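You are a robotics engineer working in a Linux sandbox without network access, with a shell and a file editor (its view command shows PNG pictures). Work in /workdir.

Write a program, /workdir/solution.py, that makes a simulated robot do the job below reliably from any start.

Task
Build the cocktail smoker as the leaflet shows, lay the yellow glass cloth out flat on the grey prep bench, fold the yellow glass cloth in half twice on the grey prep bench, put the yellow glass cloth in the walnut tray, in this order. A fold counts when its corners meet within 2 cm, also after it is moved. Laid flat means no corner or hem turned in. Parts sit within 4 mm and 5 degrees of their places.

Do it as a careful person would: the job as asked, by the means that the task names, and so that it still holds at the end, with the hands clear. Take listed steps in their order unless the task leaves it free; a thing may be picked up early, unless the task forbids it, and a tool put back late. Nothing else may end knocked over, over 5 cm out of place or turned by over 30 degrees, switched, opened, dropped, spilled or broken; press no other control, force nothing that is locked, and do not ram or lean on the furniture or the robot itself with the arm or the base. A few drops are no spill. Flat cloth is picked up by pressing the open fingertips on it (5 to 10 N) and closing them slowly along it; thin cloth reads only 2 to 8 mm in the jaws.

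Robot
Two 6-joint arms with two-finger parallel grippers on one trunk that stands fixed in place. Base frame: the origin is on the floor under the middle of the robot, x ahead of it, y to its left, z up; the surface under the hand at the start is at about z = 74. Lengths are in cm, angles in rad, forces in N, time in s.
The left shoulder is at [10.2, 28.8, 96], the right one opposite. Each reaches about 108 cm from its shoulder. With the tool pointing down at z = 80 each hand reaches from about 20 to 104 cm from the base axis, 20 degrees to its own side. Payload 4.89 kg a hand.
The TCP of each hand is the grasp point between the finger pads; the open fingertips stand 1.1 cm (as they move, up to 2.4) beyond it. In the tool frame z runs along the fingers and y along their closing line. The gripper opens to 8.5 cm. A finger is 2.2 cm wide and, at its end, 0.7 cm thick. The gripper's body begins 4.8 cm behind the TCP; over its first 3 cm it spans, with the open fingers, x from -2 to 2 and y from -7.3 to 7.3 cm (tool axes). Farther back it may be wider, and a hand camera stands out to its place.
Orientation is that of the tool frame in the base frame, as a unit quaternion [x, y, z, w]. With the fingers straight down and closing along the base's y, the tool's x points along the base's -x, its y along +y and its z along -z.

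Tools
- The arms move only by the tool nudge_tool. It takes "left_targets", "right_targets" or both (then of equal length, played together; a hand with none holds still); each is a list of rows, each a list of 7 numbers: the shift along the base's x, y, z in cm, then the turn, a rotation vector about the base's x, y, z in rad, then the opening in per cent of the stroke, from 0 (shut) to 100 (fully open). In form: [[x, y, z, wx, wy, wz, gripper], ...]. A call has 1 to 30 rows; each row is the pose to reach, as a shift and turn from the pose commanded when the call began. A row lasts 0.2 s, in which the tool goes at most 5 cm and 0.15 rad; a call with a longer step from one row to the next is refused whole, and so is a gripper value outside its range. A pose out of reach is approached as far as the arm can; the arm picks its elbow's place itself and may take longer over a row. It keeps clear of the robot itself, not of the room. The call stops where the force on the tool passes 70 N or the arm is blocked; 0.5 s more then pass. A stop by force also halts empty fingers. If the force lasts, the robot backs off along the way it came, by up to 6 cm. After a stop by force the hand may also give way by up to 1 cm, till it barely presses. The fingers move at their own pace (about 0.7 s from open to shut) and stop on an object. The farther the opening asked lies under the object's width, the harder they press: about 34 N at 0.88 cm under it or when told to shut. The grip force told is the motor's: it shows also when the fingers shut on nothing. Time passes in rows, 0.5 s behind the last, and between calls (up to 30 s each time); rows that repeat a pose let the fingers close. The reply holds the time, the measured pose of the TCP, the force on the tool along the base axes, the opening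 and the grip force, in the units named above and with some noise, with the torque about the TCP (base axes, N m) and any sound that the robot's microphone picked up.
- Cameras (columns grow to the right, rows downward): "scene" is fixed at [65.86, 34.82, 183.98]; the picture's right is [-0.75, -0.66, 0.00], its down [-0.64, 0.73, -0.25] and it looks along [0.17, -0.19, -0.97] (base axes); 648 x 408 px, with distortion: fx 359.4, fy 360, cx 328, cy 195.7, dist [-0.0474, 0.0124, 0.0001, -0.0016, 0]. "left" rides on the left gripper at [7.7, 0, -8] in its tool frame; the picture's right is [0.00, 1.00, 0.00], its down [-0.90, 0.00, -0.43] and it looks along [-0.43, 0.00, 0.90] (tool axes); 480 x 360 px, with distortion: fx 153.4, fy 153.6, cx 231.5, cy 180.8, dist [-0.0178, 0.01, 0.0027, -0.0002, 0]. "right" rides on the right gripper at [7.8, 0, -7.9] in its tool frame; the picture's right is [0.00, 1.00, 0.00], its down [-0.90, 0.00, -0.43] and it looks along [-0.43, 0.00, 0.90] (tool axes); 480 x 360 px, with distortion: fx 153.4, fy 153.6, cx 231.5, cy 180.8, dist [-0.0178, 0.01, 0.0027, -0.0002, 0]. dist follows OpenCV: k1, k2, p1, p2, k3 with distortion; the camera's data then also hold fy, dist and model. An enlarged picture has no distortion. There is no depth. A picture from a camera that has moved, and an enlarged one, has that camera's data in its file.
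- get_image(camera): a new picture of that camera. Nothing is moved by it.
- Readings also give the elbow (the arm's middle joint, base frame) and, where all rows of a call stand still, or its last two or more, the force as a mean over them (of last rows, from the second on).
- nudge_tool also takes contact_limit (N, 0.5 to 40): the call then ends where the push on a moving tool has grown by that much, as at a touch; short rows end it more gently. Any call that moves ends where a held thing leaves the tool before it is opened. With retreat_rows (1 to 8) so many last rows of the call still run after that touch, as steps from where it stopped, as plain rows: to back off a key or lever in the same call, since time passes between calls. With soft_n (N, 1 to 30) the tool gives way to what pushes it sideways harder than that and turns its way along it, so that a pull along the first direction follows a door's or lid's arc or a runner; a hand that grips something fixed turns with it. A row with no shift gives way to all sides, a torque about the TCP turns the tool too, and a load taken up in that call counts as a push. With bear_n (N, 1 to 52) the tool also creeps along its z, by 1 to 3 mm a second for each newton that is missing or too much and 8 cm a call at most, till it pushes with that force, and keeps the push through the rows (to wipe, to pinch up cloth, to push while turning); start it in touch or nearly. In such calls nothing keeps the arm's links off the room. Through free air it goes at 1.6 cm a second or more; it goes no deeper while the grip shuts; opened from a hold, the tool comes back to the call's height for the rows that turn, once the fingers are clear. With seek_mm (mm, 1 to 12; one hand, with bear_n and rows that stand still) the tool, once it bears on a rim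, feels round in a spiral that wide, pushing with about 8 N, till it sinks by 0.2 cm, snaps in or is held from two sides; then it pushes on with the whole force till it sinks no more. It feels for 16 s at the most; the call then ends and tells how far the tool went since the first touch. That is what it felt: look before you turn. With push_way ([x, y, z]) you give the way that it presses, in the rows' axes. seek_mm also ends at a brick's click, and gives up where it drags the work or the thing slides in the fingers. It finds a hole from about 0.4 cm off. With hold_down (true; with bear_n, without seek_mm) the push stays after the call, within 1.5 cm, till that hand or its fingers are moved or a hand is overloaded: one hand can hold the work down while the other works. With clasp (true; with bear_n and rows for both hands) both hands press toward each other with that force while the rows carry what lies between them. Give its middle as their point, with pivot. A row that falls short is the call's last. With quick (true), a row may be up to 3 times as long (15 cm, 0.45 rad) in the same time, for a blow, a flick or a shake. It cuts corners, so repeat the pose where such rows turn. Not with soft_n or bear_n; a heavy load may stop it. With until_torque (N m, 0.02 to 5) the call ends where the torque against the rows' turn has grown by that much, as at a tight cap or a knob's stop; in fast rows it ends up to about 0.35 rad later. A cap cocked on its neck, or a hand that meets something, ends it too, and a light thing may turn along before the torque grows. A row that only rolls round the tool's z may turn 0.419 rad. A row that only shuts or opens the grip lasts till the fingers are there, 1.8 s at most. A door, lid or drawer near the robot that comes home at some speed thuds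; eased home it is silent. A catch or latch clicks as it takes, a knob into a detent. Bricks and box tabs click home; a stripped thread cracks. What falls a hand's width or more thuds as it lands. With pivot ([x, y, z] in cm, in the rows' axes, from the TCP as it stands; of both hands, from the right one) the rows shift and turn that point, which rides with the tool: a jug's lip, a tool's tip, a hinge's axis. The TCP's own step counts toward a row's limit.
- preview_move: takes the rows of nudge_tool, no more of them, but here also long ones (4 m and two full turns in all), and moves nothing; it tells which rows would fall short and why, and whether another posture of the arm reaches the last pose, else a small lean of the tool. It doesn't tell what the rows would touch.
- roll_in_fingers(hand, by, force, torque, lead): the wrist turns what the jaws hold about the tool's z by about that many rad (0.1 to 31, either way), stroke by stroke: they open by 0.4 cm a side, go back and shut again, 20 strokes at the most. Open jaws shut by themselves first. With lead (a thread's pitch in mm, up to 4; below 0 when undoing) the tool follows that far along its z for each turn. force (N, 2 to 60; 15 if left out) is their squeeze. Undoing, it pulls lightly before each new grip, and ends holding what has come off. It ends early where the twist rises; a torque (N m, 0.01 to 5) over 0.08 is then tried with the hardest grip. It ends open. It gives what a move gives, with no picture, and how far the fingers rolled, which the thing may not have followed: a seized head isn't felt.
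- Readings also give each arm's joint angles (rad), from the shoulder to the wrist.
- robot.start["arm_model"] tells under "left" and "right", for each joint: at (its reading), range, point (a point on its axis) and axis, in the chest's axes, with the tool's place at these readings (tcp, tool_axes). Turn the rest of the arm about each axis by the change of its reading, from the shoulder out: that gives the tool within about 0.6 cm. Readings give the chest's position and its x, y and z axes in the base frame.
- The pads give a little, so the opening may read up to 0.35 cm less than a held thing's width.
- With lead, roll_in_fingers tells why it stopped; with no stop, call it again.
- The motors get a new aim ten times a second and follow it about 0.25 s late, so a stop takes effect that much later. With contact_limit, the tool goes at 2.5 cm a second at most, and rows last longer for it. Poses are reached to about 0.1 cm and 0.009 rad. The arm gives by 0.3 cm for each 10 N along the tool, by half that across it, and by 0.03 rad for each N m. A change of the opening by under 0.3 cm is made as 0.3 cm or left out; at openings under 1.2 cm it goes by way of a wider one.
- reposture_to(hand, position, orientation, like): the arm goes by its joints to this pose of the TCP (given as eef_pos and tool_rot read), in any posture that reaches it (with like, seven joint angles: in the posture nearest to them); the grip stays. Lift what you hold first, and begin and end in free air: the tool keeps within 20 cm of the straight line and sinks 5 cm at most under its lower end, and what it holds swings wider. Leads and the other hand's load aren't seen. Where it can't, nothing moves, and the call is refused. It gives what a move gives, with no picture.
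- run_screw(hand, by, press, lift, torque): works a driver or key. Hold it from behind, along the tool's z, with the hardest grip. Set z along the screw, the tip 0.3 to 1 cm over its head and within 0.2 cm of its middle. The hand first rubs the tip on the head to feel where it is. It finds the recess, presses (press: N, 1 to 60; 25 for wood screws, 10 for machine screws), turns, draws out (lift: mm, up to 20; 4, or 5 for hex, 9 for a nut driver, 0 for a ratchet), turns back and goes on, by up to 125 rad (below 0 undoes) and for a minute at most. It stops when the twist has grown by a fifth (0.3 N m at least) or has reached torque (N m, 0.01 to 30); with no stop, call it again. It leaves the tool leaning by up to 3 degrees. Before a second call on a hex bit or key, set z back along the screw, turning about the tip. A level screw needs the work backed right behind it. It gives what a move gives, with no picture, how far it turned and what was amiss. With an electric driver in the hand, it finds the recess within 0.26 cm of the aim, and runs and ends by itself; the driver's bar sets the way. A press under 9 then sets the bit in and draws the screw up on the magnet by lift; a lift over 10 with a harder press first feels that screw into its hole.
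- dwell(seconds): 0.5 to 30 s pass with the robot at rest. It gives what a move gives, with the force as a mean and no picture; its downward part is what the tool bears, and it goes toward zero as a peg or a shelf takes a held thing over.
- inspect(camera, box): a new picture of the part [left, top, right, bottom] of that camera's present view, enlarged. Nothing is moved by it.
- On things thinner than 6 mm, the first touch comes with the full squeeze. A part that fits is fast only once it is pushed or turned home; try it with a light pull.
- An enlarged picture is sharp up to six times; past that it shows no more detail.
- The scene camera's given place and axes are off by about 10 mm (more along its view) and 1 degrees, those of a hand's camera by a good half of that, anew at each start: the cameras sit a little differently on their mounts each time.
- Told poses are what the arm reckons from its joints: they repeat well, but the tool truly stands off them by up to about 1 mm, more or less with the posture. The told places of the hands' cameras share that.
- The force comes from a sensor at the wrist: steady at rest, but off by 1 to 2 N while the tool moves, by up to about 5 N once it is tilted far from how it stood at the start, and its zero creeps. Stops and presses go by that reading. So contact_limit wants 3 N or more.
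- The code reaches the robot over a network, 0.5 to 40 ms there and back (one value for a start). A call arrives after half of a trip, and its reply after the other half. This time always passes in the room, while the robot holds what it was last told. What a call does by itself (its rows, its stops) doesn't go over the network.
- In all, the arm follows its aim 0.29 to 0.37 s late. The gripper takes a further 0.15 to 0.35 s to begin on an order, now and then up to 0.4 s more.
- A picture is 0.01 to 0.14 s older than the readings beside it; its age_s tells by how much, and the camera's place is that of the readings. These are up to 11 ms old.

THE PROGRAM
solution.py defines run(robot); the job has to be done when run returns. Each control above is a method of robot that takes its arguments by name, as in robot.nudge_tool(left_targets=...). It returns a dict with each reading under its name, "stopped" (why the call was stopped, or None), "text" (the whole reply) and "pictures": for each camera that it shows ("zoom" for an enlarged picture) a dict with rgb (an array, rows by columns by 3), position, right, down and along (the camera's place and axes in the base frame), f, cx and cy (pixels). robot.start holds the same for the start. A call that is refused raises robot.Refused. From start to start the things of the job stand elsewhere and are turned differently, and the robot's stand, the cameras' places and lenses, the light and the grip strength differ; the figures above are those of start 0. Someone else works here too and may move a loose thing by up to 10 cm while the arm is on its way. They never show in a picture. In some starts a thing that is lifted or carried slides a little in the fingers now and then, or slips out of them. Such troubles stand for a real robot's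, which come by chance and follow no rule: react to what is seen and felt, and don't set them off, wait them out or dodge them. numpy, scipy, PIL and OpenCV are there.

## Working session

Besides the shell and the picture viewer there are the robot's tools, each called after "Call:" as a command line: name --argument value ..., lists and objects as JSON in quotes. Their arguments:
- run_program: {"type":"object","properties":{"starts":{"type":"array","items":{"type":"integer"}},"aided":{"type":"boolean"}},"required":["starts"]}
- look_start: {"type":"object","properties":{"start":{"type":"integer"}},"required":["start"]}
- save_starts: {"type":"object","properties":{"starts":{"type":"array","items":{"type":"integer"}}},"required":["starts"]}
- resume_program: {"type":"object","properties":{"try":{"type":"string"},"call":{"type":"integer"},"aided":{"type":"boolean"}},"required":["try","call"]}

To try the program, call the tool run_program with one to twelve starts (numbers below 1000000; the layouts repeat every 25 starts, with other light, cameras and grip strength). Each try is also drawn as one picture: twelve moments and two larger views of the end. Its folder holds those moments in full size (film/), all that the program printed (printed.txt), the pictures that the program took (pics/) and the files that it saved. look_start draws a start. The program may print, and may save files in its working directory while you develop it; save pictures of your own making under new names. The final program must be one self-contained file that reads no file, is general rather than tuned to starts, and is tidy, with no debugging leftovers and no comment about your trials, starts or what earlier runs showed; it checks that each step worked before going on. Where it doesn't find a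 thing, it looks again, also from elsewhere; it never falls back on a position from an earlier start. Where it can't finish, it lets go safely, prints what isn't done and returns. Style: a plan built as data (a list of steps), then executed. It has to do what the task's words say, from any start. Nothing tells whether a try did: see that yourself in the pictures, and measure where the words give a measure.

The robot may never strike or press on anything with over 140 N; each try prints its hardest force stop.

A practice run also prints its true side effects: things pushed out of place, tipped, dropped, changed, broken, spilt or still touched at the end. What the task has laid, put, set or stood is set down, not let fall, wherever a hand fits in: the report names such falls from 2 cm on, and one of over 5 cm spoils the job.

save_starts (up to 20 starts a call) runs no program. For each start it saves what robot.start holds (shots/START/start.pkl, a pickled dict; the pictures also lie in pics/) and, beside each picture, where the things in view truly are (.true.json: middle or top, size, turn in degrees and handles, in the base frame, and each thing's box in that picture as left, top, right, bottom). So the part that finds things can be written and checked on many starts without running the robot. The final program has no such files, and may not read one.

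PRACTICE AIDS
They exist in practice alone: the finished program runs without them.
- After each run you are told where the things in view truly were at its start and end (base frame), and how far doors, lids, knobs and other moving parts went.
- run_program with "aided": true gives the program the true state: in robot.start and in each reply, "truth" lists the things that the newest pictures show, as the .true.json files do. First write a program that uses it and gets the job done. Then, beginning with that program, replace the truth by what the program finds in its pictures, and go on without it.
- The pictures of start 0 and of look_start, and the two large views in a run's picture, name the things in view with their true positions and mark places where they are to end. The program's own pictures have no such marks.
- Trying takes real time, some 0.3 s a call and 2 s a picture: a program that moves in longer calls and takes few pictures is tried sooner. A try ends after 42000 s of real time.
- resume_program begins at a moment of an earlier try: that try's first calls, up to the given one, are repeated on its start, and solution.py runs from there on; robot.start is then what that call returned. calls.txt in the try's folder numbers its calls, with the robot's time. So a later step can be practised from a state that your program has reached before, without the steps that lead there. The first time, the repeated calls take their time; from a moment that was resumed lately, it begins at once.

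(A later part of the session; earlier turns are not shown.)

Call:
run_program --starts '[3000,3001,3002,3003,3004,3005,3006,3007,3008,3009,3010,3011]'

```text
start 3000: the program ran to its end; ended at 760 s after 339 calls; force stops 0; side effects: none; picture: runs/091_start3000/film.png
truly, at the start (base frame, cm): serving slate middle [67.6, 31.7, 75.1], turned -116.0 degrees; small rocks glass middle [90.2, 48.8, 77.8], turned -44.0 degrees; oak smoker top middle [93.7, 28.8, 77.0], turned -179.0 degrees; steel burner cup middle [84.3, 37.9, 76.2], turned -179.0 degrees; dark smoker lid middle [83.4, 31.5, 75.9], turned 87.0 degrees; yellow glass cloth middle [81.9, -1.3, 76.0], its own corners [[84.1, -10.0, 74.1], [72.7, -2.2, 74.4], [70.1, -5.6, 74.4], [95.0, 2.1, 74.1]], 34% lying open; grey prep bench top [96.8, 2.3, 74.0], turned -90.0 degrees; cloth tray top [75.5, -36.6, 74.6], turned -86.0 degrees; smoker board middle [89.4, 33.5, 74.4], turned -89.0 degrees; walnut tray middle [75.5, -36.6, 75.3], turned -86.0 degrees
truly, at the end (base frame, cm): serving slate middle [67.6, 31.7, 75.1], turned -116.0 degrees; small rocks glass middle [67.7, 31.7, 79.2], turned -44.0 degrees; oak smoker top middle [67.6, 31.7, 84.2], turned -179.0 degrees; dark smoker lid middle [67.7, 31.8, 87.3], turned 87.0 degrees; yellow glass cloth middle [74.8, -36.1, 74.9], its own corners [[67.0, -44.1, 75.4], [67.1, -44.4, 75.3], [67.0, -44.1, 75.1], [66.8, -44.3, 74.7]], 27% lying open; grey prep bench top [96.8, 2.3, 74.0], turned -90.0 degrees; cloth tray top [75.5, -36.6, 74.6], turned -86.0 degrees; walnut tray middle [75.5, -36.6, 75.3], turned -86.0 degrees; small white bowl middle [65.3, -62.2, 75.4], turned 180.0 degrees; smoker board middle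 [89.4, 33.5, 74.4], turned -89.0 degrees
The job is done.

start 3001: the program ran to its end; ended at 1166 s after 471 calls; force stops 0; side effects: none; picture: runs/091_start3001/film.png
truly, at the start (base frame, cm): serving slate middle [66.4, 44.3, 75.1], turned 167.0 degrees; small rocks glass middle [85.7, 58.8, 77.8], turned 95.0 degrees; oak smoker top middle [90.9, 35.4, 77.0], turned -159.0 degrees; steel burner cup middle [80.4, 49.0, 76.2], turned -144.0 degrees; dark smoker lid middle [80.7, 42.1, 75.9], turned 68.0 degrees; yellow glass cloth middle [81.9, 8.7, 76.0], its own corners [[84.1, 0.0, 74.1], [72.7, 7.8, 74.4], [70.1, 4.4, 74.4], [95.0, 12.1, 74.1]], 34% lying open; grey prep bench top [96.8, 12.3, 74.0], turned -90.0 degrees; cloth tray top [76.2, -19.1, 74.6], turned -80.0 degrees; door lever middle [13.9, 96.5, 102.1], turned to -0.0 degrees (shut 0.0, open 40.0); walnut tray middle [76.2, -19.1, 75.3], turned -80.0 degrees
truly, at the end (base frame, cm): serving slate middle [66.4, 44.3, 75.1], turned 167.0 degrees; small rocks glass middle [66.4, 44.2, 79.2], turned 95.0 degrees; oak smoker top middle [66.4, 44.2, 84.2], turned -160.0 degrees; dark smoker lid middle [66.4, 44.1, 87.3], turned 52.0 degrees; yellow glass cloth middle [75.5, -18.9, 75.0], its own corners [[68.0, -27.3, 75.0], [68.2, -27.6, 74.7], [67.5, -26.8, 75.9], [67.9, -27.5, 75.2]], 27% lying open; grey prep bench top [96.8, 12.3, 74.0], turned -90.0 degrees; cloth tray top [76.2, -19.1, 74.6], turned -80.0 degrees; small white bowl middle [65.3, -52.2, 75.4], turned 180.0 degrees; walnut tray middle [76.2, -19.1, 75.3], turned -80.0 degrees; smoker board middle [86.8, 44.8, 74.4], turned -90.0 degrees; cedar block middle [78.3, -59.2, 78.9], turned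 -90.0 degrees
truly, parts that move: door lever turns from 0 (shut) to 40 (open) degrees: -0 at the start, -0 to -0 on the way, -0 at the end
The job is done.

start 3002: the program ran to its end; ended at 746 s after 321 calls; force stops 0; side effects: none; picture: runs/091_start3002/film.png
truly, at the start (base frame, cm): serving slate middle [64.6, 37.2, 75.1], turned -105.0 degrees; small rocks glass middle [96.2, 48.8, 78.3], turned -103.0 degrees; oak smoker top middle [88.6, 38.9, 77.0], turned 175.0 degrees; steel burner cup middle [81.3, 53.7, 76.2], turned 76.0 degrees; dark smoker lid middle [80.4, 35.3, 75.9], turned -79.0 degrees; yellow glass cloth middle [81.9, 8.7, 76.0], its own corners [[84.1, 0.0, 74.1], [72.7, 7.8, 74.4], [70.1, 4.4, 74.4], [95.0, 12.1, 74.1]], 34% lying open; grey prep bench top [96.8, 12.3, 74.0], turned -90.0 degrees; cloth tray top [79.3, -30.8, 74.6], turned -90.0 degrees; walnut tray middle [79.3, -30.8, 75.3], turned -90.0 degrees
truly, at the end (base frame, cm): serving slate middle [64.6, 37.2, 75.1], turned -105.0 degrees; small rocks glass middle [64.7, 37.2, 79.2], turned -104.0 degrees; oak smoker top middle [64.7, 37.2, 84.2], turned 174.0 degrees; dark smoker lid middle [64.6, 37.2, 87.3], turned -79.0 degrees; yellow glass cloth middle [78.5, -31.1, 74.9], its own corners [[69.7, -37.9, 75.4], [69.9, -38.2, 75.3], [69.7, -38.4, 75.2], [69.5, -38.4, 74.7]], 27% lying open; grey prep bench top [96.8, 12.3, 74.0], turned -90.0 degrees; cloth tray top [79.3, -30.8, 74.6], turned -90.0 degrees; small white bowl middle [65.3, -52.2, 75.4], turned 180.0 degrees; walnut tray middle [79.3, -30.8, 75.3], turned -90.0 degrees; smoker board middle [84.8, 44.1, 74.4], turned -95.0 degrees; cedar block middle [78.3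, -59.2, 78.9], turned -90.0 degrees
The job is done.

start 3003: the program ran to its end; ended at 899 s after 387 calls; force stops 0; side effects: none; picture: runs/091_start3003/film.png
truly, at the start (base frame, cm): serving slate middle [65.5, 27.2, 75.1], turned -97.0 degrees; small rocks glass middle [96.6, 39.5, 78.4], turned 5.0 degrees; oak smoker top middle [95.0, 26.7, 77.0], turned -162.0 degrees; steel burner cup middle [81.0, 44.5, 75.4], turned -129.0 degrees; dark smoker lid middle [82.3, 33.9, 75.9], turned -13.0 degrees; yellow glass cloth middle [81.9, -1.3, 76.0], its own corners [[84.1, -10.0, 74.1], [72.7, -2.2, 74.4], [70.1, -5.6, 74.4], [95.0, 2.1, 74.1]], 34% lying open; grey prep bench top [96.8, 2.3, 74.0], turned -90.0 degrees; cloth tray top [77.9, -37.2, 74.6], turned -88.0 degrees; walnut tray middle [77.9, -37.2, 75.3], turned -88.0 degrees; smoker board middle [87.0, 32.9, 74.4], turned -83.0 degrees; small white bowl middle [65.3, -62.2, 75.4], turned 180.0 degrees; red t-shirt middle [107.9, -38.2, 78.2], its own corners (two of the hem, then the upper outer ends) [[95.6, -38.4, 74.4], [109.4, -36.2, 74.1], [98.7, -50.8, 74.2], [100.6, -32.1, 74.1]], the middle of its top edge [120.8, -41.2, 74.4], 13% lying open
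truly, at the end (base frame, cm): serving slate middle [65.5, 27.2, 75.1], turned -97.0 degrees; small rocks glass middle [65.6, 27.2, 79.2], turned 25.0 degrees; oak smoker top middle [65.6, 27.2, 84.2], turned -163.0 degrees; dark smoker lid middle [65.7, 27.2, 87.3], turned -12.0 degrees; yellow glass cloth middle [77.1, -36.5, 75.0], its own corners [[68.6, -43.8, 75.4], [68.7, -44.1, 75.2], [68.7, -44.0, 75.0], [68.4, -43.9, 74.8]], 27% lying open; grey prep bench top [96.8, 2.3, 74.0], turned -90.0 degrees; cloth tray top [77.9, -37.2, 74.6], turned -88.0 degrees; walnut tray middle [77.9, -37.2, 75.3], turned -88.0 degrees; smoker board middle [87.0, 32.9, 74.4], turned -83.0 degrees; small white bowl middle [65.3, -62.2, 75.4], turned 180.0 degrees
The job is done.

start 3004: the program ran to its end; ended at 731 s after 321 calls; force stops 0; side effects: none; picture: runs/091_start3004/film.png
truly, at the start (base frame, cm): serving slate middle [65.4, 30.4, 75.1], turned 33.0 degrees; small rocks glass middle [93.4, 38.5, 78.7], turned 74.0 degrees; oak smoker top middle [96.1, 25.8, 76.7], turned 45.0 degrees; steel burner cup middle [82.5, 40.6, 76.2], turned 174.0 degrees; dark smoker lid middle [77.6, 27.8, 75.6], turned -9.0 degrees; yellow glass cloth middle [81.9, -1.3, 76.0], its own corners [[84.1, -10.0, 74.1], [72.7, -2.2, 74.4], [70.1, -5.6, 74.4], [95.0, 2.1, 74.1]], 34% lying open; grey prep bench top [96.8, 2.3, 74.0], turned -90.0 degrees; cloth tray top [77.4, -28.6, 74.6], turned -82.0 degrees; walnut tray middle [77.4, -28.6, 75.3], turned -82.0 degrees; smoker board middle [87.1, 35.7, 74.4], turned -96.0 degrees
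truly, at the end (base frame, cm): serving slate middle [65.4, 30.4, 75.1], turned 33.0 degrees; small rocks glass middle [65.5, 30.5, 79.2], turned 74.0 degrees; oak smoker top middle [65.5, 30.5, 84.2], turned 59.0 degrees; dark smoker lid middle [65.6, 30.6, 87.3], turned -23.0 degrees; yellow glass cloth middle [76.7, -29.0, 75.0], its own corners [[68.4, -36.5, 75.7], [69.1, -37.0, 75.2], [68.9, -36.8, 75.1], [68.5, -37.3, 74.7]], 27% lying open; grey prep bench top [96.8, 2.3, 74.0], turned -90.0 degrees; cloth tray top [77.4, -28.6, 74.6], turned -82.0 degrees; walnut tray middle [77.4, -28.6, 75.3], turned -82.0 degrees; smoker board middle [87.1, 35.7, 74.4], turned -96.0 degrees; small white bowl middle [65.3, -62.2, 75.4], turned 180.0 degrees
The job is done.

start 3005: the program ran to its end; ended at 739 s after 321 calls; force stops 0; side effects: none; picture: runs/091_start3005/film.png
truly, at the start (base frame, cm): serving slate middle [66.8, 45.9, 75.1], turned -16.0 degrees; small rocks glass middle [88.9, 48.5, 78.7], turned -53.0 degrees; oak smoker top middle [95.8, 37.4, 76.7], turned -62.0 degrees; steel burner cup middle [79.6, 45.6, 76.2], turned -107.0 degrees; dark smoker lid middle [85.6, 35.7, 75.9], turned 155.0 degrees; yellow glass cloth middle [81.9, 8.7, 76.0], its own corners [[84.1, 0.0, 74.1], [72.7, 7.8, 74.4], [70.1, 4.4, 74.4], [95.0, 12.1, 74.1]], 34% lying open; grey prep bench top [96.8, 12.3, 74.0], turned -90.0 degrees; cloth tray top [74.5, -30.6, 74.6], turned -93.0 degrees; walnut tray middle [74.5, -30.6, 75.3], turned -93.0 degrees
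truly, at the end (base frame, cm): serving slate middle [66.8, 45.9, 75.1], turned -16.0 degrees; small rocks glass middle [66.8, 45.9, 79.2], turned -53.0 degrees; oak smoker top middle [66.8, 45.8, 84.2], turned -61.0 degrees; dark smoker lid middle [66.8, 45.7, 87.3], turned 171.0 degrees; yellow glass cloth middle [74.9, -30.9, 74.9], its own corners [[65.5, -37.0, 75.4], [65.7, -37.6, 75.3], [65.7, -37.4, 75.1], [65.6, -37.4, 74.7]], 25% lying open; grey prep bench top [96.8, 12.3, 74.0], turned -90.0 degrees; cloth tray top [74.5, -30.6, 74.6], turned -93.0 degrees; small white bowl middle [65.3, -52.2, 75.4], turned 180.0 degrees; walnut tray middle [74.5, -30.6, 75.3], turned -93.0 degrees; smoker board middle [86.0, 43.8, 74.4], turned -93.0 degrees; cedar block middle [78.3, -59.2, 78.9], turned -90.0 degrees
The job is done.

start 3006: the program ran to its end; ended at 810 s after 370 calls; force stops 0; side effects: none; picture: runs/091_start3006/film.png
truly, at the start (base frame, cm): serving slate middle [65.1, 29.4, 75.1], turned 158.0 degrees; small rocks glass middle [94.0, 46.1, 78.4], turned 126.0 degrees; oak smoker top middle [90.8, 28.7, 77.0], turned -131.0 degrees; steel burner cup middle [82.8, 42.3, 76.2], turned 160.0 degrees; dark smoker lid middle [79.0, 29.3, 75.9], turned 24.0 degrees; yellow glass cloth middle [81.9, -1.3, 76.0], its own corners [[84.1, -10.0, 74.1], [72.7, -2.2, 74.4], [70.1, -5.6, 74.4], [95.0, 2.1, 74.1]], 34% lying open; grey prep bench top [96.8, 2.3, 74.0], turned -90.0 degrees; cloth tray top [76.7, -34.6, 74.6], turned -86.0 degrees; walnut tray middle [76.7, -34.6, 75.3], turned -86.0 degrees
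truly, at the end (base frame, cm): serving slate middle [65.1, 29.4, 75.1], turned 158.0 degrees; small rocks glass middle [65.2, 29.5, 79.2], turned 82.0 degrees; oak smoker top middle [65.2, 29.5, 84.2], turned -134.0 degrees; dark smoker lid middle [65.2, 29.5, 87.3], turned 54.0 degrees; yellow glass cloth middle [75.6, -33.6, 75.0], its own corners [[67.5, -41.0, 75.8], [67.6, -41.3, 75.2], [67.4, -41.5, 75.1], [67.3, -41.7, 74.7]], 27% lying open; grey prep bench top [96.8, 2.3, 74.0], turned -90.0 degrees; cloth tray top [76.7, -34.6, 74.6], turned -86.0 degrees; walnut tray middle [76.7, -34.6, 75.3], turned -86.0 degrees; smoker board middle [84.8, 36.4, 74.4], turned -99.0 degrees; small white bowl middle [65.3, -62.2, 75.4], turned 180.0 degrees
The job is done.

start 3007: the program ran to its end; ended at 750 s after 321 calls; force stops 0; side effects: none; picture: runs/091_start3007/film.png
truly, at the start (base frame, cm): serving slate middle [66.4, 44.5, 75.1], turned 89.0 degrees; small rocks glass middle [89.0, 63.5, 77.8], turned -42.0 degrees; oak smoker top middle [96.2, 39.5, 77.0], turned 148.0 degrees; steel burner cup middle [84.3, 52.6, 76.2], turned 171.0 degrees; dark smoker lid middle [80.2, 40.8, 75.9], turned 170.0 degrees; yellow glass cloth middle [81.9, 13.7, 76.0], its own corners [[84.1, 5.0, 74.1], [72.7, 12.8, 74.4], [70.1, 9.4, 74.4], [95.0, 17.1, 74.1]], 34% lying open; grey prep bench top [96.8, 17.3, 74.0], turned -90.0 degrees; cloth tray top [75.3, -16.5, 74.6], turned -96.0 degrees; walnut tray middle [75.3, -16.5, 75.3], turned -96.0 degrees
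truly, at the end (base frame, cm): serving slate middle [66.4, 44.5, 75.1], turned 89.0 degrees; small rocks glass middle [66.4, 44.5, 79.2], turned -43.0 degrees; oak smoker top middle [66.4, 44.5, 84.2], turned 148.0 degrees; dark smoker lid middle [66.5, 44.5, 87.3], turned 170.0 degrees; yellow glass cloth middle [74.0, -15.7, 74.9], its own corners [[64.6, -21.7, 75.5], [64.7, -22.1, 75.4], [64.7, -22.1, 75.2], [64.6, -22.1, 74.7]], 25% lying open; grey prep bench top [96.8, 17.3, 74.0], turned -90.0 degrees; cloth tray top [75.3, -16.5, 74.6], turned -96.0 degrees; small white bowl middle [65.3, -47.2, 75.4], turned 180.0 degrees; cedar block middle [78.3, -54.2, 78.9], turned -90.0 degrees; walnut tray middle [75.3, -16.5, 75.3], turned -96.0 degrees; smoker board middle [88.5, 47.4, 74.4], turned -99.0 degrees
The job is done.

start 3008: the program ran to its end; ended at 838 s after 370 calls; force stops 0; side effects: none; picture: runs/091_start3008/film.png
truly, at the start (base frame, cm): serving slate middle [66.8, 35.5, 75.1], turned 20.0 degrees; small rocks glass middle [95.2, 54.0, 77.8], turned 26.0 degrees; oak smoker top middle [95.3, 35.2, 77.0], turned -61.0 degrees; steel burner cup middle [82.1, 46.2, 76.2], turned 39.0 degrees; dark smoker lid middle [82.3, 31.8, 75.9], turned 37.0 degrees; yellow glass cloth middle [81.9, 3.7, 76.0], its own corners [[84.1, -5.0, 74.1], [72.7, 2.8, 74.4], [70.1, -0.6, 74.4], [95.0, 7.1, 74.1]], 34% lying open; grey prep bench top [96.8, 7.3, 74.0], turned -90.0 degrees; cloth tray top [78.0, -30.0, 74.6], turned -97.0 degrees; walnut tray middle [78.0, -30.0, 75.3], turned -97.0 degrees; smoker board middle [88.7, 38.5, 74.4], turned -86.0 degrees
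truly, at the end (base frame, cm): serving slate middle [66.8, 35.5, 75.1], turned 20.0 degrees; small rocks glass middle [66.7, 35.6, 79.2], turned 25.0 degrees; oak smoker top middle [66.7, 35.6, 84.2], turned -67.0 degrees; dark smoker lid middle [66.8, 35.8, 87.3], turned 37.0 degrees; yellow glass cloth middle [76.9, -29.8, 74.9], its own corners [[67.3, -35.2, 75.6], [67.4, -35.4, 75.1], [66.9, -35.4, 75.0], [66.7, -35.1, 74.7]], 27% lying open; grey prep bench top [96.8, 7.3, 74.0], turned -90.0 degrees; cloth tray top [78.0, -30.0, 74.6], turned -97.0 degrees; walnut tray middle [78.0, -30.0, 75.3], turned -97.0 degrees; small white bowl middle [65.3, -57.2, 75.4], turned 180.0 degrees; smoker board middle [88.7, 38.5, 74.4], turned -86.0 degrees; cedar block middle [78.3, -64.2, 78.9], turned -90.0 degrees
The job is done.

start 3009: the program ran to its end; ended at 823 s after 370 calls; force stops 0; side effects: none; picture: runs/091_start3009/film.png
truly, at the start (base frame, cm): serving slate middle [71.9, 42.8, 75.1], turned -59.0 degrees; small rocks glass middle [94.8, 63.0, 77.8], turned -27.0 degrees; oak smoker top middle [96.0, 38.7, 76.6], turned 148.0 degrees; steel burner cup middle [86.5, 59.1, 76.2], turned 89.0 degrees; dark smoker lid middle [85.5, 39.4, 75.7], turned -90.0 degrees; yellow glass cloth middle [86.9, 13.7, 76.0], its own corners [[89.1, 5.0, 74.1], [77.7, 12.8, 74.4], [75.1, 9.4, 74.4], [100.0, 17.1, 74.1]], 34% lying open; grey prep bench top [101.8, 17.3, 74.0], turned -90.0 degrees; cloth tray top [80.0, -20.4, 74.6], turned -89.0 degrees; walnut tray middle [80.0, -20.4, 75.3], turned -89.0 degrees
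truly, at the end (base frame, cm): serving slate middle [71.9, 42.8, 75.1], turned -59.0 degrees; small rocks glass middle [71.9, 42.8, 79.2], turned -27.0 degrees; oak smoker top middle [72.0, 42.7, 84.2], turned -154.0 degrees; dark smoker lid middle [72.0, 42.7, 87.3], turned -162.0 degrees; yellow glass cloth middle [80.4, -21.8, 74.9], its own corners [[71.5, -28.5, 75.4], [71.8, -29.1, 75.4], [71.7, -28.9, 75.2], [71.7, -29.1, 74.7]], 26% lying open; grey prep bench top [101.8, 17.3, 74.0], turned -90.0 degrees; cloth tray top [80.0, -20.4, 74.6], turned -89.0 degrees; small white bowl middle [70.3, -47.2, 75.4], turned 180.0 degrees; walnut tray middle [80.0, -20.4, 75.3], turned -89.0 degrees; cedar block middle [83.3, -54.2, 78.9], turned -90.0 degrees; smoker board middle [91.8, 49.8, 74.4], turned -90.0 degrees
The job is done.

start 3010: the program ran to its end; ended at 782 s after 330 calls; force stops 0; side effects: none; picture: runs/091_start3010/film.png
truly, at the start (base frame, cm): serving slate middle [67.2, 53.4, 75.1], turned 4.0 degrees; small rocks glass middle [86.0, 63.9, 77.8], turned 22.0 degrees; oak smoker top middle [92.3, 42.7, 77.0], turned -8.0 degrees; steel burner cup middle [82.2, 48.9, 76.2], turned 99.0 degrees; dark smoker lid middle [82.5, 40.7, 75.9], turned -144.0 degrees; yellow glass cloth middle [81.9, 13.8, 76.0], its own corners [[84.1, 5.0, 74.1], [72.7, 12.9, 74.4], [70.1, 9.4, 74.4], [95.0, 17.2, 74.1]], 34% lying open; grey prep bench top [96.8, 17.3, 74.0], turned -90.0 degrees; cloth tray top [78.0, -20.2, 74.6], turned -97.0 degrees; walnut tray middle [78.0, -20.2, 75.3], turned -97.0 degrees
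truly, at the end (base frame, cm): serving slate middle [67.2, 53.4, 75.1], turned 4.0 degrees; small rocks glass middle [67.2, 53.4, 79.2], turned 23.0 degrees; oak smoker top middle [67.2, 53.4, 84.2], turned -9.0 degrees; dark smoker lid middle [67.2, 53.5, 87.3], turned -143.0 degrees; yellow glass cloth middle [76.9, -19.1, 75.0], its own corners [[67.3, -25.0, 75.5], [67.5, -25.2, 75.4], [67.6, -25.6, 75.3], [67.5, -25.6, 74.7]], 26% lying open; grey prep bench top [96.8, 17.3, 74.0], turned -90.0 degrees; cloth tray top [78.0, -20.2, 74.6], turned -97.0 degrees; small white bowl middle [65.3, -47.2, 75.4], turned 180.0 degrees; cedar block middle [78.3, -54.2, 78.9], turned -90.0 degrees; walnut tray middle [78.0, -20.2, 75.3], turned -97.0 degrees; smoker board middle [87.2, 47.1, 74.4], turned -97.0 degrees
The job is done.

start 3011: the program ran to its end; ended at 811 s after 352 calls; force stops 0; side effects: none; picture: runs/091_start3011/film.png
truly, at the start (base frame, cm): serving slate middle [66.9, 54.8, 75.1], turned -33.0 degrees; small rocks glass middle [93.5, 63.1, 78.7], turned 91.0 degrees; oak smoker top middle [94.2, 48.8, 77.0], turned -177.0 degrees; steel burner cup middle [82.8, 59.9, 76.2], turned -169.0 degrees; dark smoker lid middle [81.2, 48.6, 75.9], turned 0.0 degrees; yellow glass cloth middle [82.0, 18.7, 76.0], its own corners [[84.1, 10.0, 74.1], [72.7, 17.8, 74.4], [70.1, 14.4, 74.4], [95.0, 22.1, 74.1]], 34% lying open; grey prep bench top [96.8, 22.3, 74.0], turned -90.0 degrees; cloth tray top [77.1, -17.6, 74.6], turned -88.0 degrees; walnut tray middle [77.1, -17.6, 75.3], turned -88.0 degrees
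truly, at the end (base frame, cm): serving slate middle [66.9, 54.8, 75.1], turned -33.0 degrees; small rocks glass middle [66.9, 54.8, 79.2], turned 92.0 degrees; oak smoker top middle [66.9, 54.7, 84.2], turned -177.0 degrees; dark smoker lid middle [66.9, 54.6, 87.3], turned 0.0 degrees; yellow glass cloth middle [76.5, -18.3, 74.9], its own corners [[68.0, -25.5, 75.3], [68.3, -26.1, 75.3], [68.3, -26.0, 75.1], [68.4, -26.2, 74.7]], 27% lying open; grey prep bench top [96.8, 22.3, 74.0], turned -90.0 degrees; cloth tray top [77.1, -17.6, 74.6], turned -88.0 degrees; small white bowl middle [65.3, -42.2, 75.4], turned 180.0 degrees; cedar block middle [78.3, -49.2, 78.9], turned -90.0 degrees; walnut tray middle [77.1, -17.6, 75.3], turned -88.0 degrees; smoker board middle [86.3, 55.8, 74.4], turned -93.0 degrees
The job is done.
```

```bash
cd /workdir && ls runs | tail -15 && for s in 3001 3003 3006 3008 3009 3011; do echo "== $s"; cat runs/091_start$s/printed.txt; grep -n -i -E "thud|slip|left the|stopped" runs/091_start$s/calls.txt | head -20; done; ls runs/091_start3001; head -20 runs/091_start3001/calls.txt
```

```text
090_start2218
090_start2220
090_start2223
091_start3000
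091_start3001
091_start3002
091_start3003
091_start3004
091_start3005
091_start3006
091_start3007
091_start3008
091_start3009
091_start3010
091_start3011
== 3001
The job is done.
== 3003
The job is done.
== 3006
The job is done.
== 3008
The job is done.
== 3009
The job is done.
== 3011
The job is done.
calls.txt
film
film.png
pics
printed.txt
solution.py
1 0.0 s get_image
2 0.1 s get_image
3 2.9 s nudge_tool
4 7.6 s nudge_tool
5 7.6 s inspect
6 7.6 s inspect
7 7.6 s inspect
8 7.7 s inspect
9 7.7 s inspect
10 7.7 s inspect
11 7.7 s get_image
12 10.7 s nudge_tool
13 10.7 s inspect
14 10.7 s inspect
15 10.7 s inspect
16 10.7 s inspect
17 10.7 s inspect
18 10.7 s inspect
19 10.8 s get_image
20 14.7 s nudge_tool
```

View /workdir/runs/091_start3001/film.png

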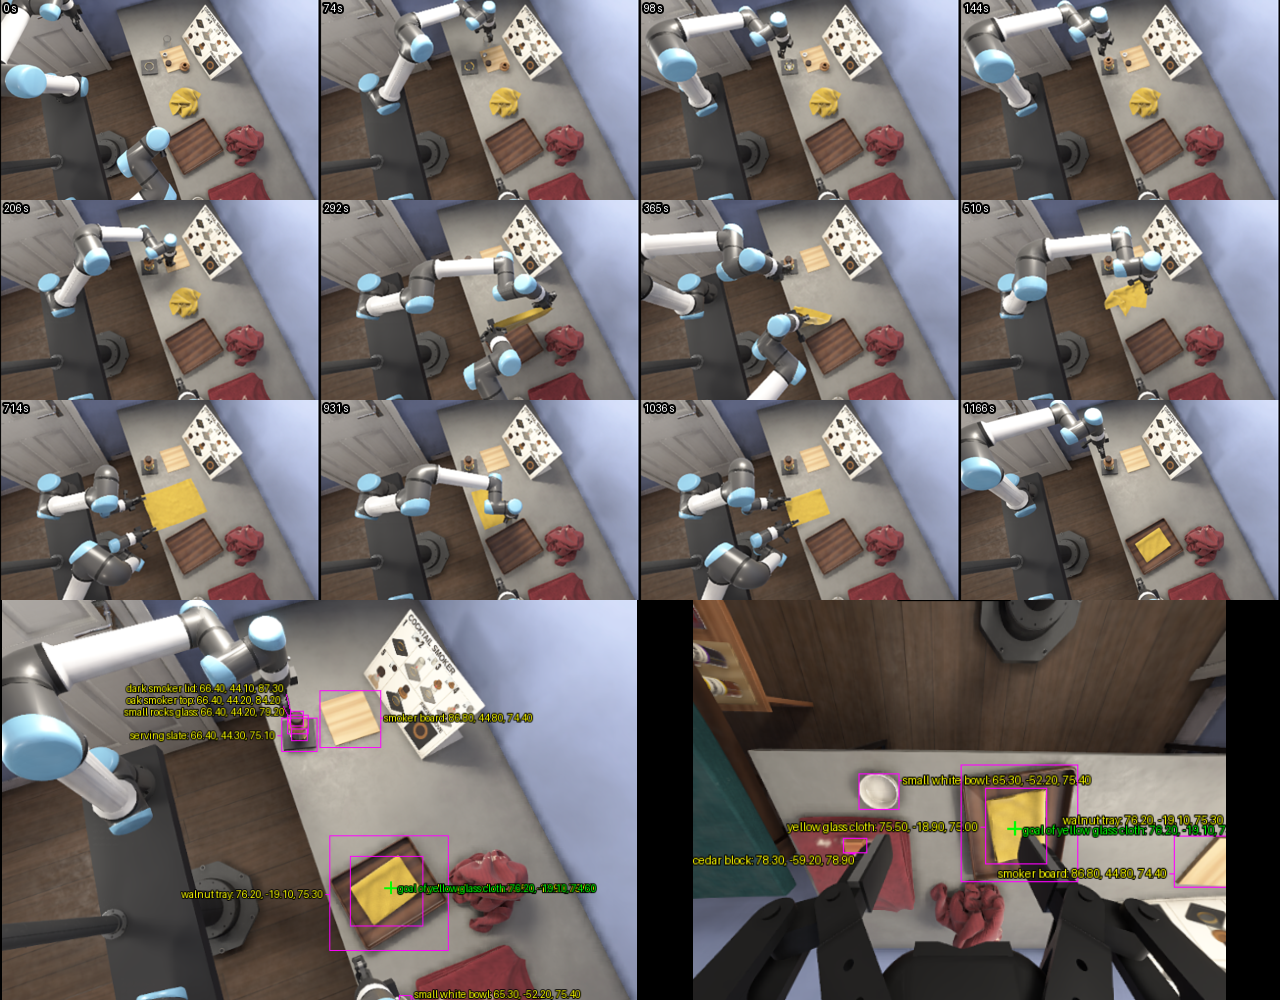

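```bash
cd /workdir && for s in 3000 3001 3002 3003 3004 3005 3006 3007 3008 3009 3010 3011; do echo "$s $(wc -l < runs/091_start$s/calls.txt) $(tail -1 runs/091_start$s/calls.txt)"; done; python3 - <<'E'
import difflib
def seq(s):
    return [l.split()[3] for l in open(f'/workdir/runs/091_start{s}/calls.txt') if len(l.split())>3]
def tm(s):
    return [l.split()[1] for l in open(f'/workdir/runs/091_start{s}/calls.txt') if len(l.split())>3]
L={s:seq(s) for s in range(3000,3012)}
b=min(L,key=lambda s:len(L[s]))
print('base',b)
c={'get_image':'g','nudge_tool':'N','inspect':'i','preview_move':'p','reposture_to':'R','dwell':'d'}
for s in L:
    print(s,''.join(c.get(x,'?') for x in L[s]))
E
ls runs/091_start3001/pics | wc -l; ls runs/091_start3001/pics | head -20; ls runs/091_start3001/film
```

```text
3000 339 339 760.4 s nudge_tool
3001 471 471 1166.0 s nudge_tool
3002 321 321 746.0 s nudge_tool
3003 387 387 899.3 s nudge_tool
3004 321 321 730.6 s nudge_tool
3005 321 321 738.7 s nudge_tool
3006 370 370 809.5 s nudge_tool
3007 321 321 750.4 s nudge_tool
3008 370 370 838.5 s nudge_tool
3009 370 370 823.2 s nudge_tool
3010 330 330 781.6 s nudge_tool
3011 352 352 810.6 s nudge_tool
base 3002
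3000 ggNNiiiiiigNiiiiiigNiNiNiNiNiNiNiNNiNiNNNiNNNNNNNNiNiNiNiNNiNiNNNiNNNNNNNNiNiNiNiNNiNiNNNiNNNNNNNNiNiNiNiNNiNiNNNiNNNNNNNNiNiNNiiiiiiigNNiNNNNNNNNiNNNNNNNNNNNNNNNNiNNNNNNNNiNNNNNNNNiNNNNNNNNiNNNNNNNNNNNNNNNNNNNNiNNNNNNNNiNNNNNNNNNNNNNNNNNNNNiNNNNNNNNiNNNNNNNNiNNNNNNNiNNNNNNNNiNNNNNNNNNiNNNNNNNNiNNNNNNNiNNNNNiNiNNNNNNNNNiNNNNNNNgNNNNNNiNN
3001 ggNNiiiiiigNiiiiiigNiNiNiNiNiNiNiNNiNiNNNiNNNNNNNNiNiNiNiNNiNiNNNiNNNNNNNNiNiNiNiNNiNiNNNiNNNNNNNNiNiNiNiNNiNiNNNiNNNNNNNNiNiNNiiiiiiigNNiNNNNNNNNiNNNNNNNNNNNNNNNNiNNNNNNNNiNNNNNNNNNNNNNNNNNNNiNNNNNNNNiNNNNiNNNNiNNNNNNNNNNNNNNNNiNNNNNNNNiNNNNNNNNNNNNiNNNNNNNNiNNNNiNNNNiNNNNNNNNNNNNNNNNiNNNNNNNNiNNNNNNNNNNNNNNNNNNNNiNNNNNNNNiNNNNNNNNiNNNNNNNNNNNNNNNNNNNNiNNNNNNNNiNNNNNNNNiNNNNNNNiNNNNNNNNiNNNNNNNNNiNNNNNNNNiNNNNNNNNiNNNNNNNNiNNNNNNNiNNNNNiNiNNNNNNNNNiNNNNNNNgNNNNNNiNN
3002 ggNNiiiiiigNiiiiiigNiNiNiNiNiNiNiNNiNiNNNiNNNNNNNNiNiNiNiNNiNiNNNiNNNNNNNNiNiNiNiNNiNiNNNiNNNNNNNNiNiNiNiNNiNiNNNiNNNNNNNNiNiNNiiiiiiigNNiNNNNNNNNiNNNNNNNNNNNNNNNNiNNNNNNNNiNNNNNNNNNNNNNNNNNNNNiNNNNNNNNiNNNNNNNNNNNNNNNNNNNNiNNNNNNNNiNNNNNNNNiNNNNNNNiNNNNNNNNiNNNNNNNNNiNNNNNNNNiNNNNNNNiNNNNNiNiNNNNNNNNNiNNNNNNNgNNNNNNiNN
3003 ggNNiiiiiigNiiiiiigNiNiNiNiNiNiNiNNiNNNNNiNiNiiiiiigNiiiiiigNiNiNNiNiNNNiNNNNNNNNiNiNiNiNNiNiNNNiNNNNNNNNiNiNiNiNNiNiNNNNNNNNNNNiNiNiNiNNiNiNNNiNNNNNNNNiNiNNiiiiiiigNNiNNNNNNNNiNNNNNNNNNNNNNNNNiNNNNNNNNiNNNNNNNNiNNNNNNNNiNNNNNNNNNNNNNNNNNNNNiNNNNNNNNiNNNNNNNNNNNNNNNNNNNNiNNNNNNNNiNNNNNNNNiNNNNNNNiNNNNNNNNiNNNNNNNNNiNNNNNNNNiNNNNNNNNiNNNNNNNNiNNNNNNNiNNNNNiNiNNNNNNNNNiNNNNNNNgNNNNNNiNN
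3004 ggNNiiiiiigNiiiiiigNiNiNiNiNiNiNiNNiNiNNNiNNNNNNNNiNiNiNiNNiNiNNNiNNNNNNNNiNiNiNiNNiNiNNNiNNNNNNNNiNiNiNiNNiNiNNNiNNNNNNNNiNiNNiiiiiiigNNiNNNNNNNNiNNNNNNNNNNNNNNNNiNNNNNNNNiNNNNNNNNNNNNNNNNNNNNiNNNNNNNNiNNNNNNNNNNNNNNNNNNNNiNNNNNNNNiNNNNNNNNiNNNNNNNiNNNNNNNNiNNNNNNNNNiNNNNNNNNiNNNNNNNiNNNNNiNiNNNNNNNNNiNNNNNNNgNNNNNNiNN
3005 ggNNiiiiiigNiiiiiigNiNiNiNiNiNiNiNNiNiNNNiNNNNNNNNiNiNiNiNNiNiNNNiNNNNNNNNiNiNiNiNNiNiNNNiNNNNNNNNiNiNiNiNNiNiNNNiNNNNNNNNiNiNNiiiiiiigNNiNNNNNNNNiNNNNNNNNNNNNNNNNiNNNNNNNNiNNNNNNNNNNNNNNNNNNNNiNNNNNNNNiNNNNNNNNNNNNNNNNNNNNiNNNNNNNNiNNNNNNNNiNNNNNNNiNNNNNNNNiNNNNNNNNNiNNNNNNNNiNNNNNNNiNNNNNiNiNNNNNNNNNiNNNNNNNgNNNNNNiNN
3006 ggNNiiiiiigNiiiiiigNiNiNiNiNiNiNiNNiNiNNNiNNNNNNNNiNiNiNiNNiNiNNNiNNNNNNNNiNiNiNiNNiNNNNNiNiNiiiiiigNiiiiiigNiNiNNiNiNNNiNNNNNNNNiNiNiNiNNiNiNNNiNNNNNNNNiNiNNiiiiiiigNNiNNNNNNNNiNNNNNNNNNNNNNNNNiNNNNNNNNiNNNNNNNNiNNNNNNNNiNNNNNNNNNNNNNNNNNNNNiNNNNNNNNiNNNNNNNNNNNNNNNNNNNNiNNNNNNNNiNNNNNNNNiNNNNNNNiNNNNNNNNiNNNNNNNNNiNNNNNNNNiNNNNNNNiNNNNNiNiNNNNNNNNNiNNNNNNNgNNNNNNiNN
3007 ggNNiiiiiigNiiiiiigNiNiNiNiNiNiNiNNiNiNNNiNNNNNNNNiNiNiNiNNiNiNNNiNNNNNNNNiNiNiNiNNiNiNNNiNNNNNNNNiNiNiNiNNiNiNNNiNNNNNNNNiNiNNiiiiiiigNNiNNNNNNNNiNNNNNNNNNNNNNNNNiNNNNNNNNiNNNNNNNNNNNNNNNNNNNNiNNNNNNNNiNNNNNNNNNNNNNNNNNNNNiNNNNNNNNiNNNNNNNNiNNNNNNNiNNNNNNNNiNNNNNNNNNiNNNNNNNNiNNNNNNNiNNNNNiNiNNNNNNNNNiNNNNNNNgNNNNNNiNN
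3008 ggNNiiiiiigNiiiiiigNiNiNiNiNiNiNiNNiNiNNNiNNNNNNNNiNiNiNiNNiNNNNNiNiNiiiiiigNiiiiiigNiNiNNiNiNNNiNNNNNNNNiNiNiNiNNiNiNNNiNNNNNNNNiNiNiNiNNiNiNNNiNNNNNNNNiNiNNiiiiiiigNNiNNNNNNNNiNNNNNNNNNNNNNNNNiNNNNNNNNiNNNNNNNNiNNNNNNNNiNNNNNNNNNNNNNNNNNNNNiNNNNNNNNiNNNNNNNNNNNNNNNNNNNNiNNNNNNNNiNNNNNNNNiNNNNNNNiNNNNNNNNiNNNNNNNNNiNNNNNNNNiNNNNNNNiNNNNNiNiNNNNNNNNNiNNNNNNNgNNNNNNiNN
3009 ggNNiiiiiigNiiiiiigNiNiNiNiNiNiNiNNiNiNNNiNNNNNNNNiNiNiNiNNiNiNNNNNiNiNiiiiiigNiiiiiigNiNiNNiNiNNNNNNNNNiNiNNiNiNNNNNNNNNNNiNiNiNiNNiNiNNNiNNNNNNNNiNiNiNiNNiNiNNNiNNNNNNNNiNiNNiiiiiiigNNiNNNNNNNNiNNNNNNNNNNNNNNNNiNNNNNNNNiNNNNNNNNNNNNNNNNNNNNiNNNNNNNNiNNNNNNNNNNNNNNNNNNNNiNNNNNNNNiNNNNNNNNiNNNNNNNiNNNNNNNNiNNNNNNNNNiNNNNNNNNiNNNNNNNiNNNNNiNiNNNNNNNNNiNNNNNNNgNNNNNNiNN
3010 ggNNiiiiiigNiiiiiigNiNiNiNiNiNiNiNNiNiNNNiNNNNNNNNiNiNiNiNNiNiNNNiNNNNNNNNiNiNiNiNNiNiNNNiNNNNNNNNiNiNiNiNNiNiNNNiNNNNNNNNiNiNNiiiiiiigNNiNNNNNNNNiNNNNNNNNNNNNNNNNiNNNNNNNNiNNNNNNNNNNNNNNNNNNNNiNNNNNNNNiNNNNNNNNiNNNNNNNNNNNNNNNNNNNNiNNNNNNNNiNNNNNNNNiNNNNNNNiNNNNNNNNiNNNNNNNNNiNNNNNNNNiNNNNNNNiNNNNNiNiNNNNNNNNNiNNNNNNNgNNNNNNiNN
3011 ggNNiiiiiigNiiiiiigNiNiNiNiNiNiNiNNiNiNNNiNNNNNNNNiNiNiNiNNiNiNNNiNNNNNNNNiNiNiNiNNiNNNNNiNiNiiiiiigNiiiiiigNiNiNNiNiNNNiNNNNNNNNiNiNiNiNNiNiNNNiNNNNNNNNiNiNNiiiiiiigNNiNNNNNNNNiNNNNNNNNNNNNNNNNiNNNNNNNNiNNNNNNNNNNNNNNNNNNNNiNNNNNNNNiNNNNNNNNNNNNNNNNNNNNiNNNNNNNNiNNNNNNNNiNNNNNNNiNNNNNNNNiNNNNNNNNNiNNNNNNNNiNNNNNNNiNNNNNiNiNNNNNNNNNiNNNNNNNgNNNNNNiNN
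188
000_left.json
000_left.png
000_right.json
000_right.png
000_scene.json
000_scene.png
001_left.json
001_left.png
002_right.json
002_right.png
006_zoom.json
006_zoom.png
007_zoom.json
007_zoom.png
008_zoom.json
008_zoom.png
009_zoom.json
009_zoom.png
010_zoom.json
010_zoom.png
00_0s.png
01_74s.png
02_98s.png
03_144s.png
04_206s.png
05_292s.png
06_365s.png
07_510s.png
08_714s.png
09_931s.png
10_1036s.png
11_1166s.png
```

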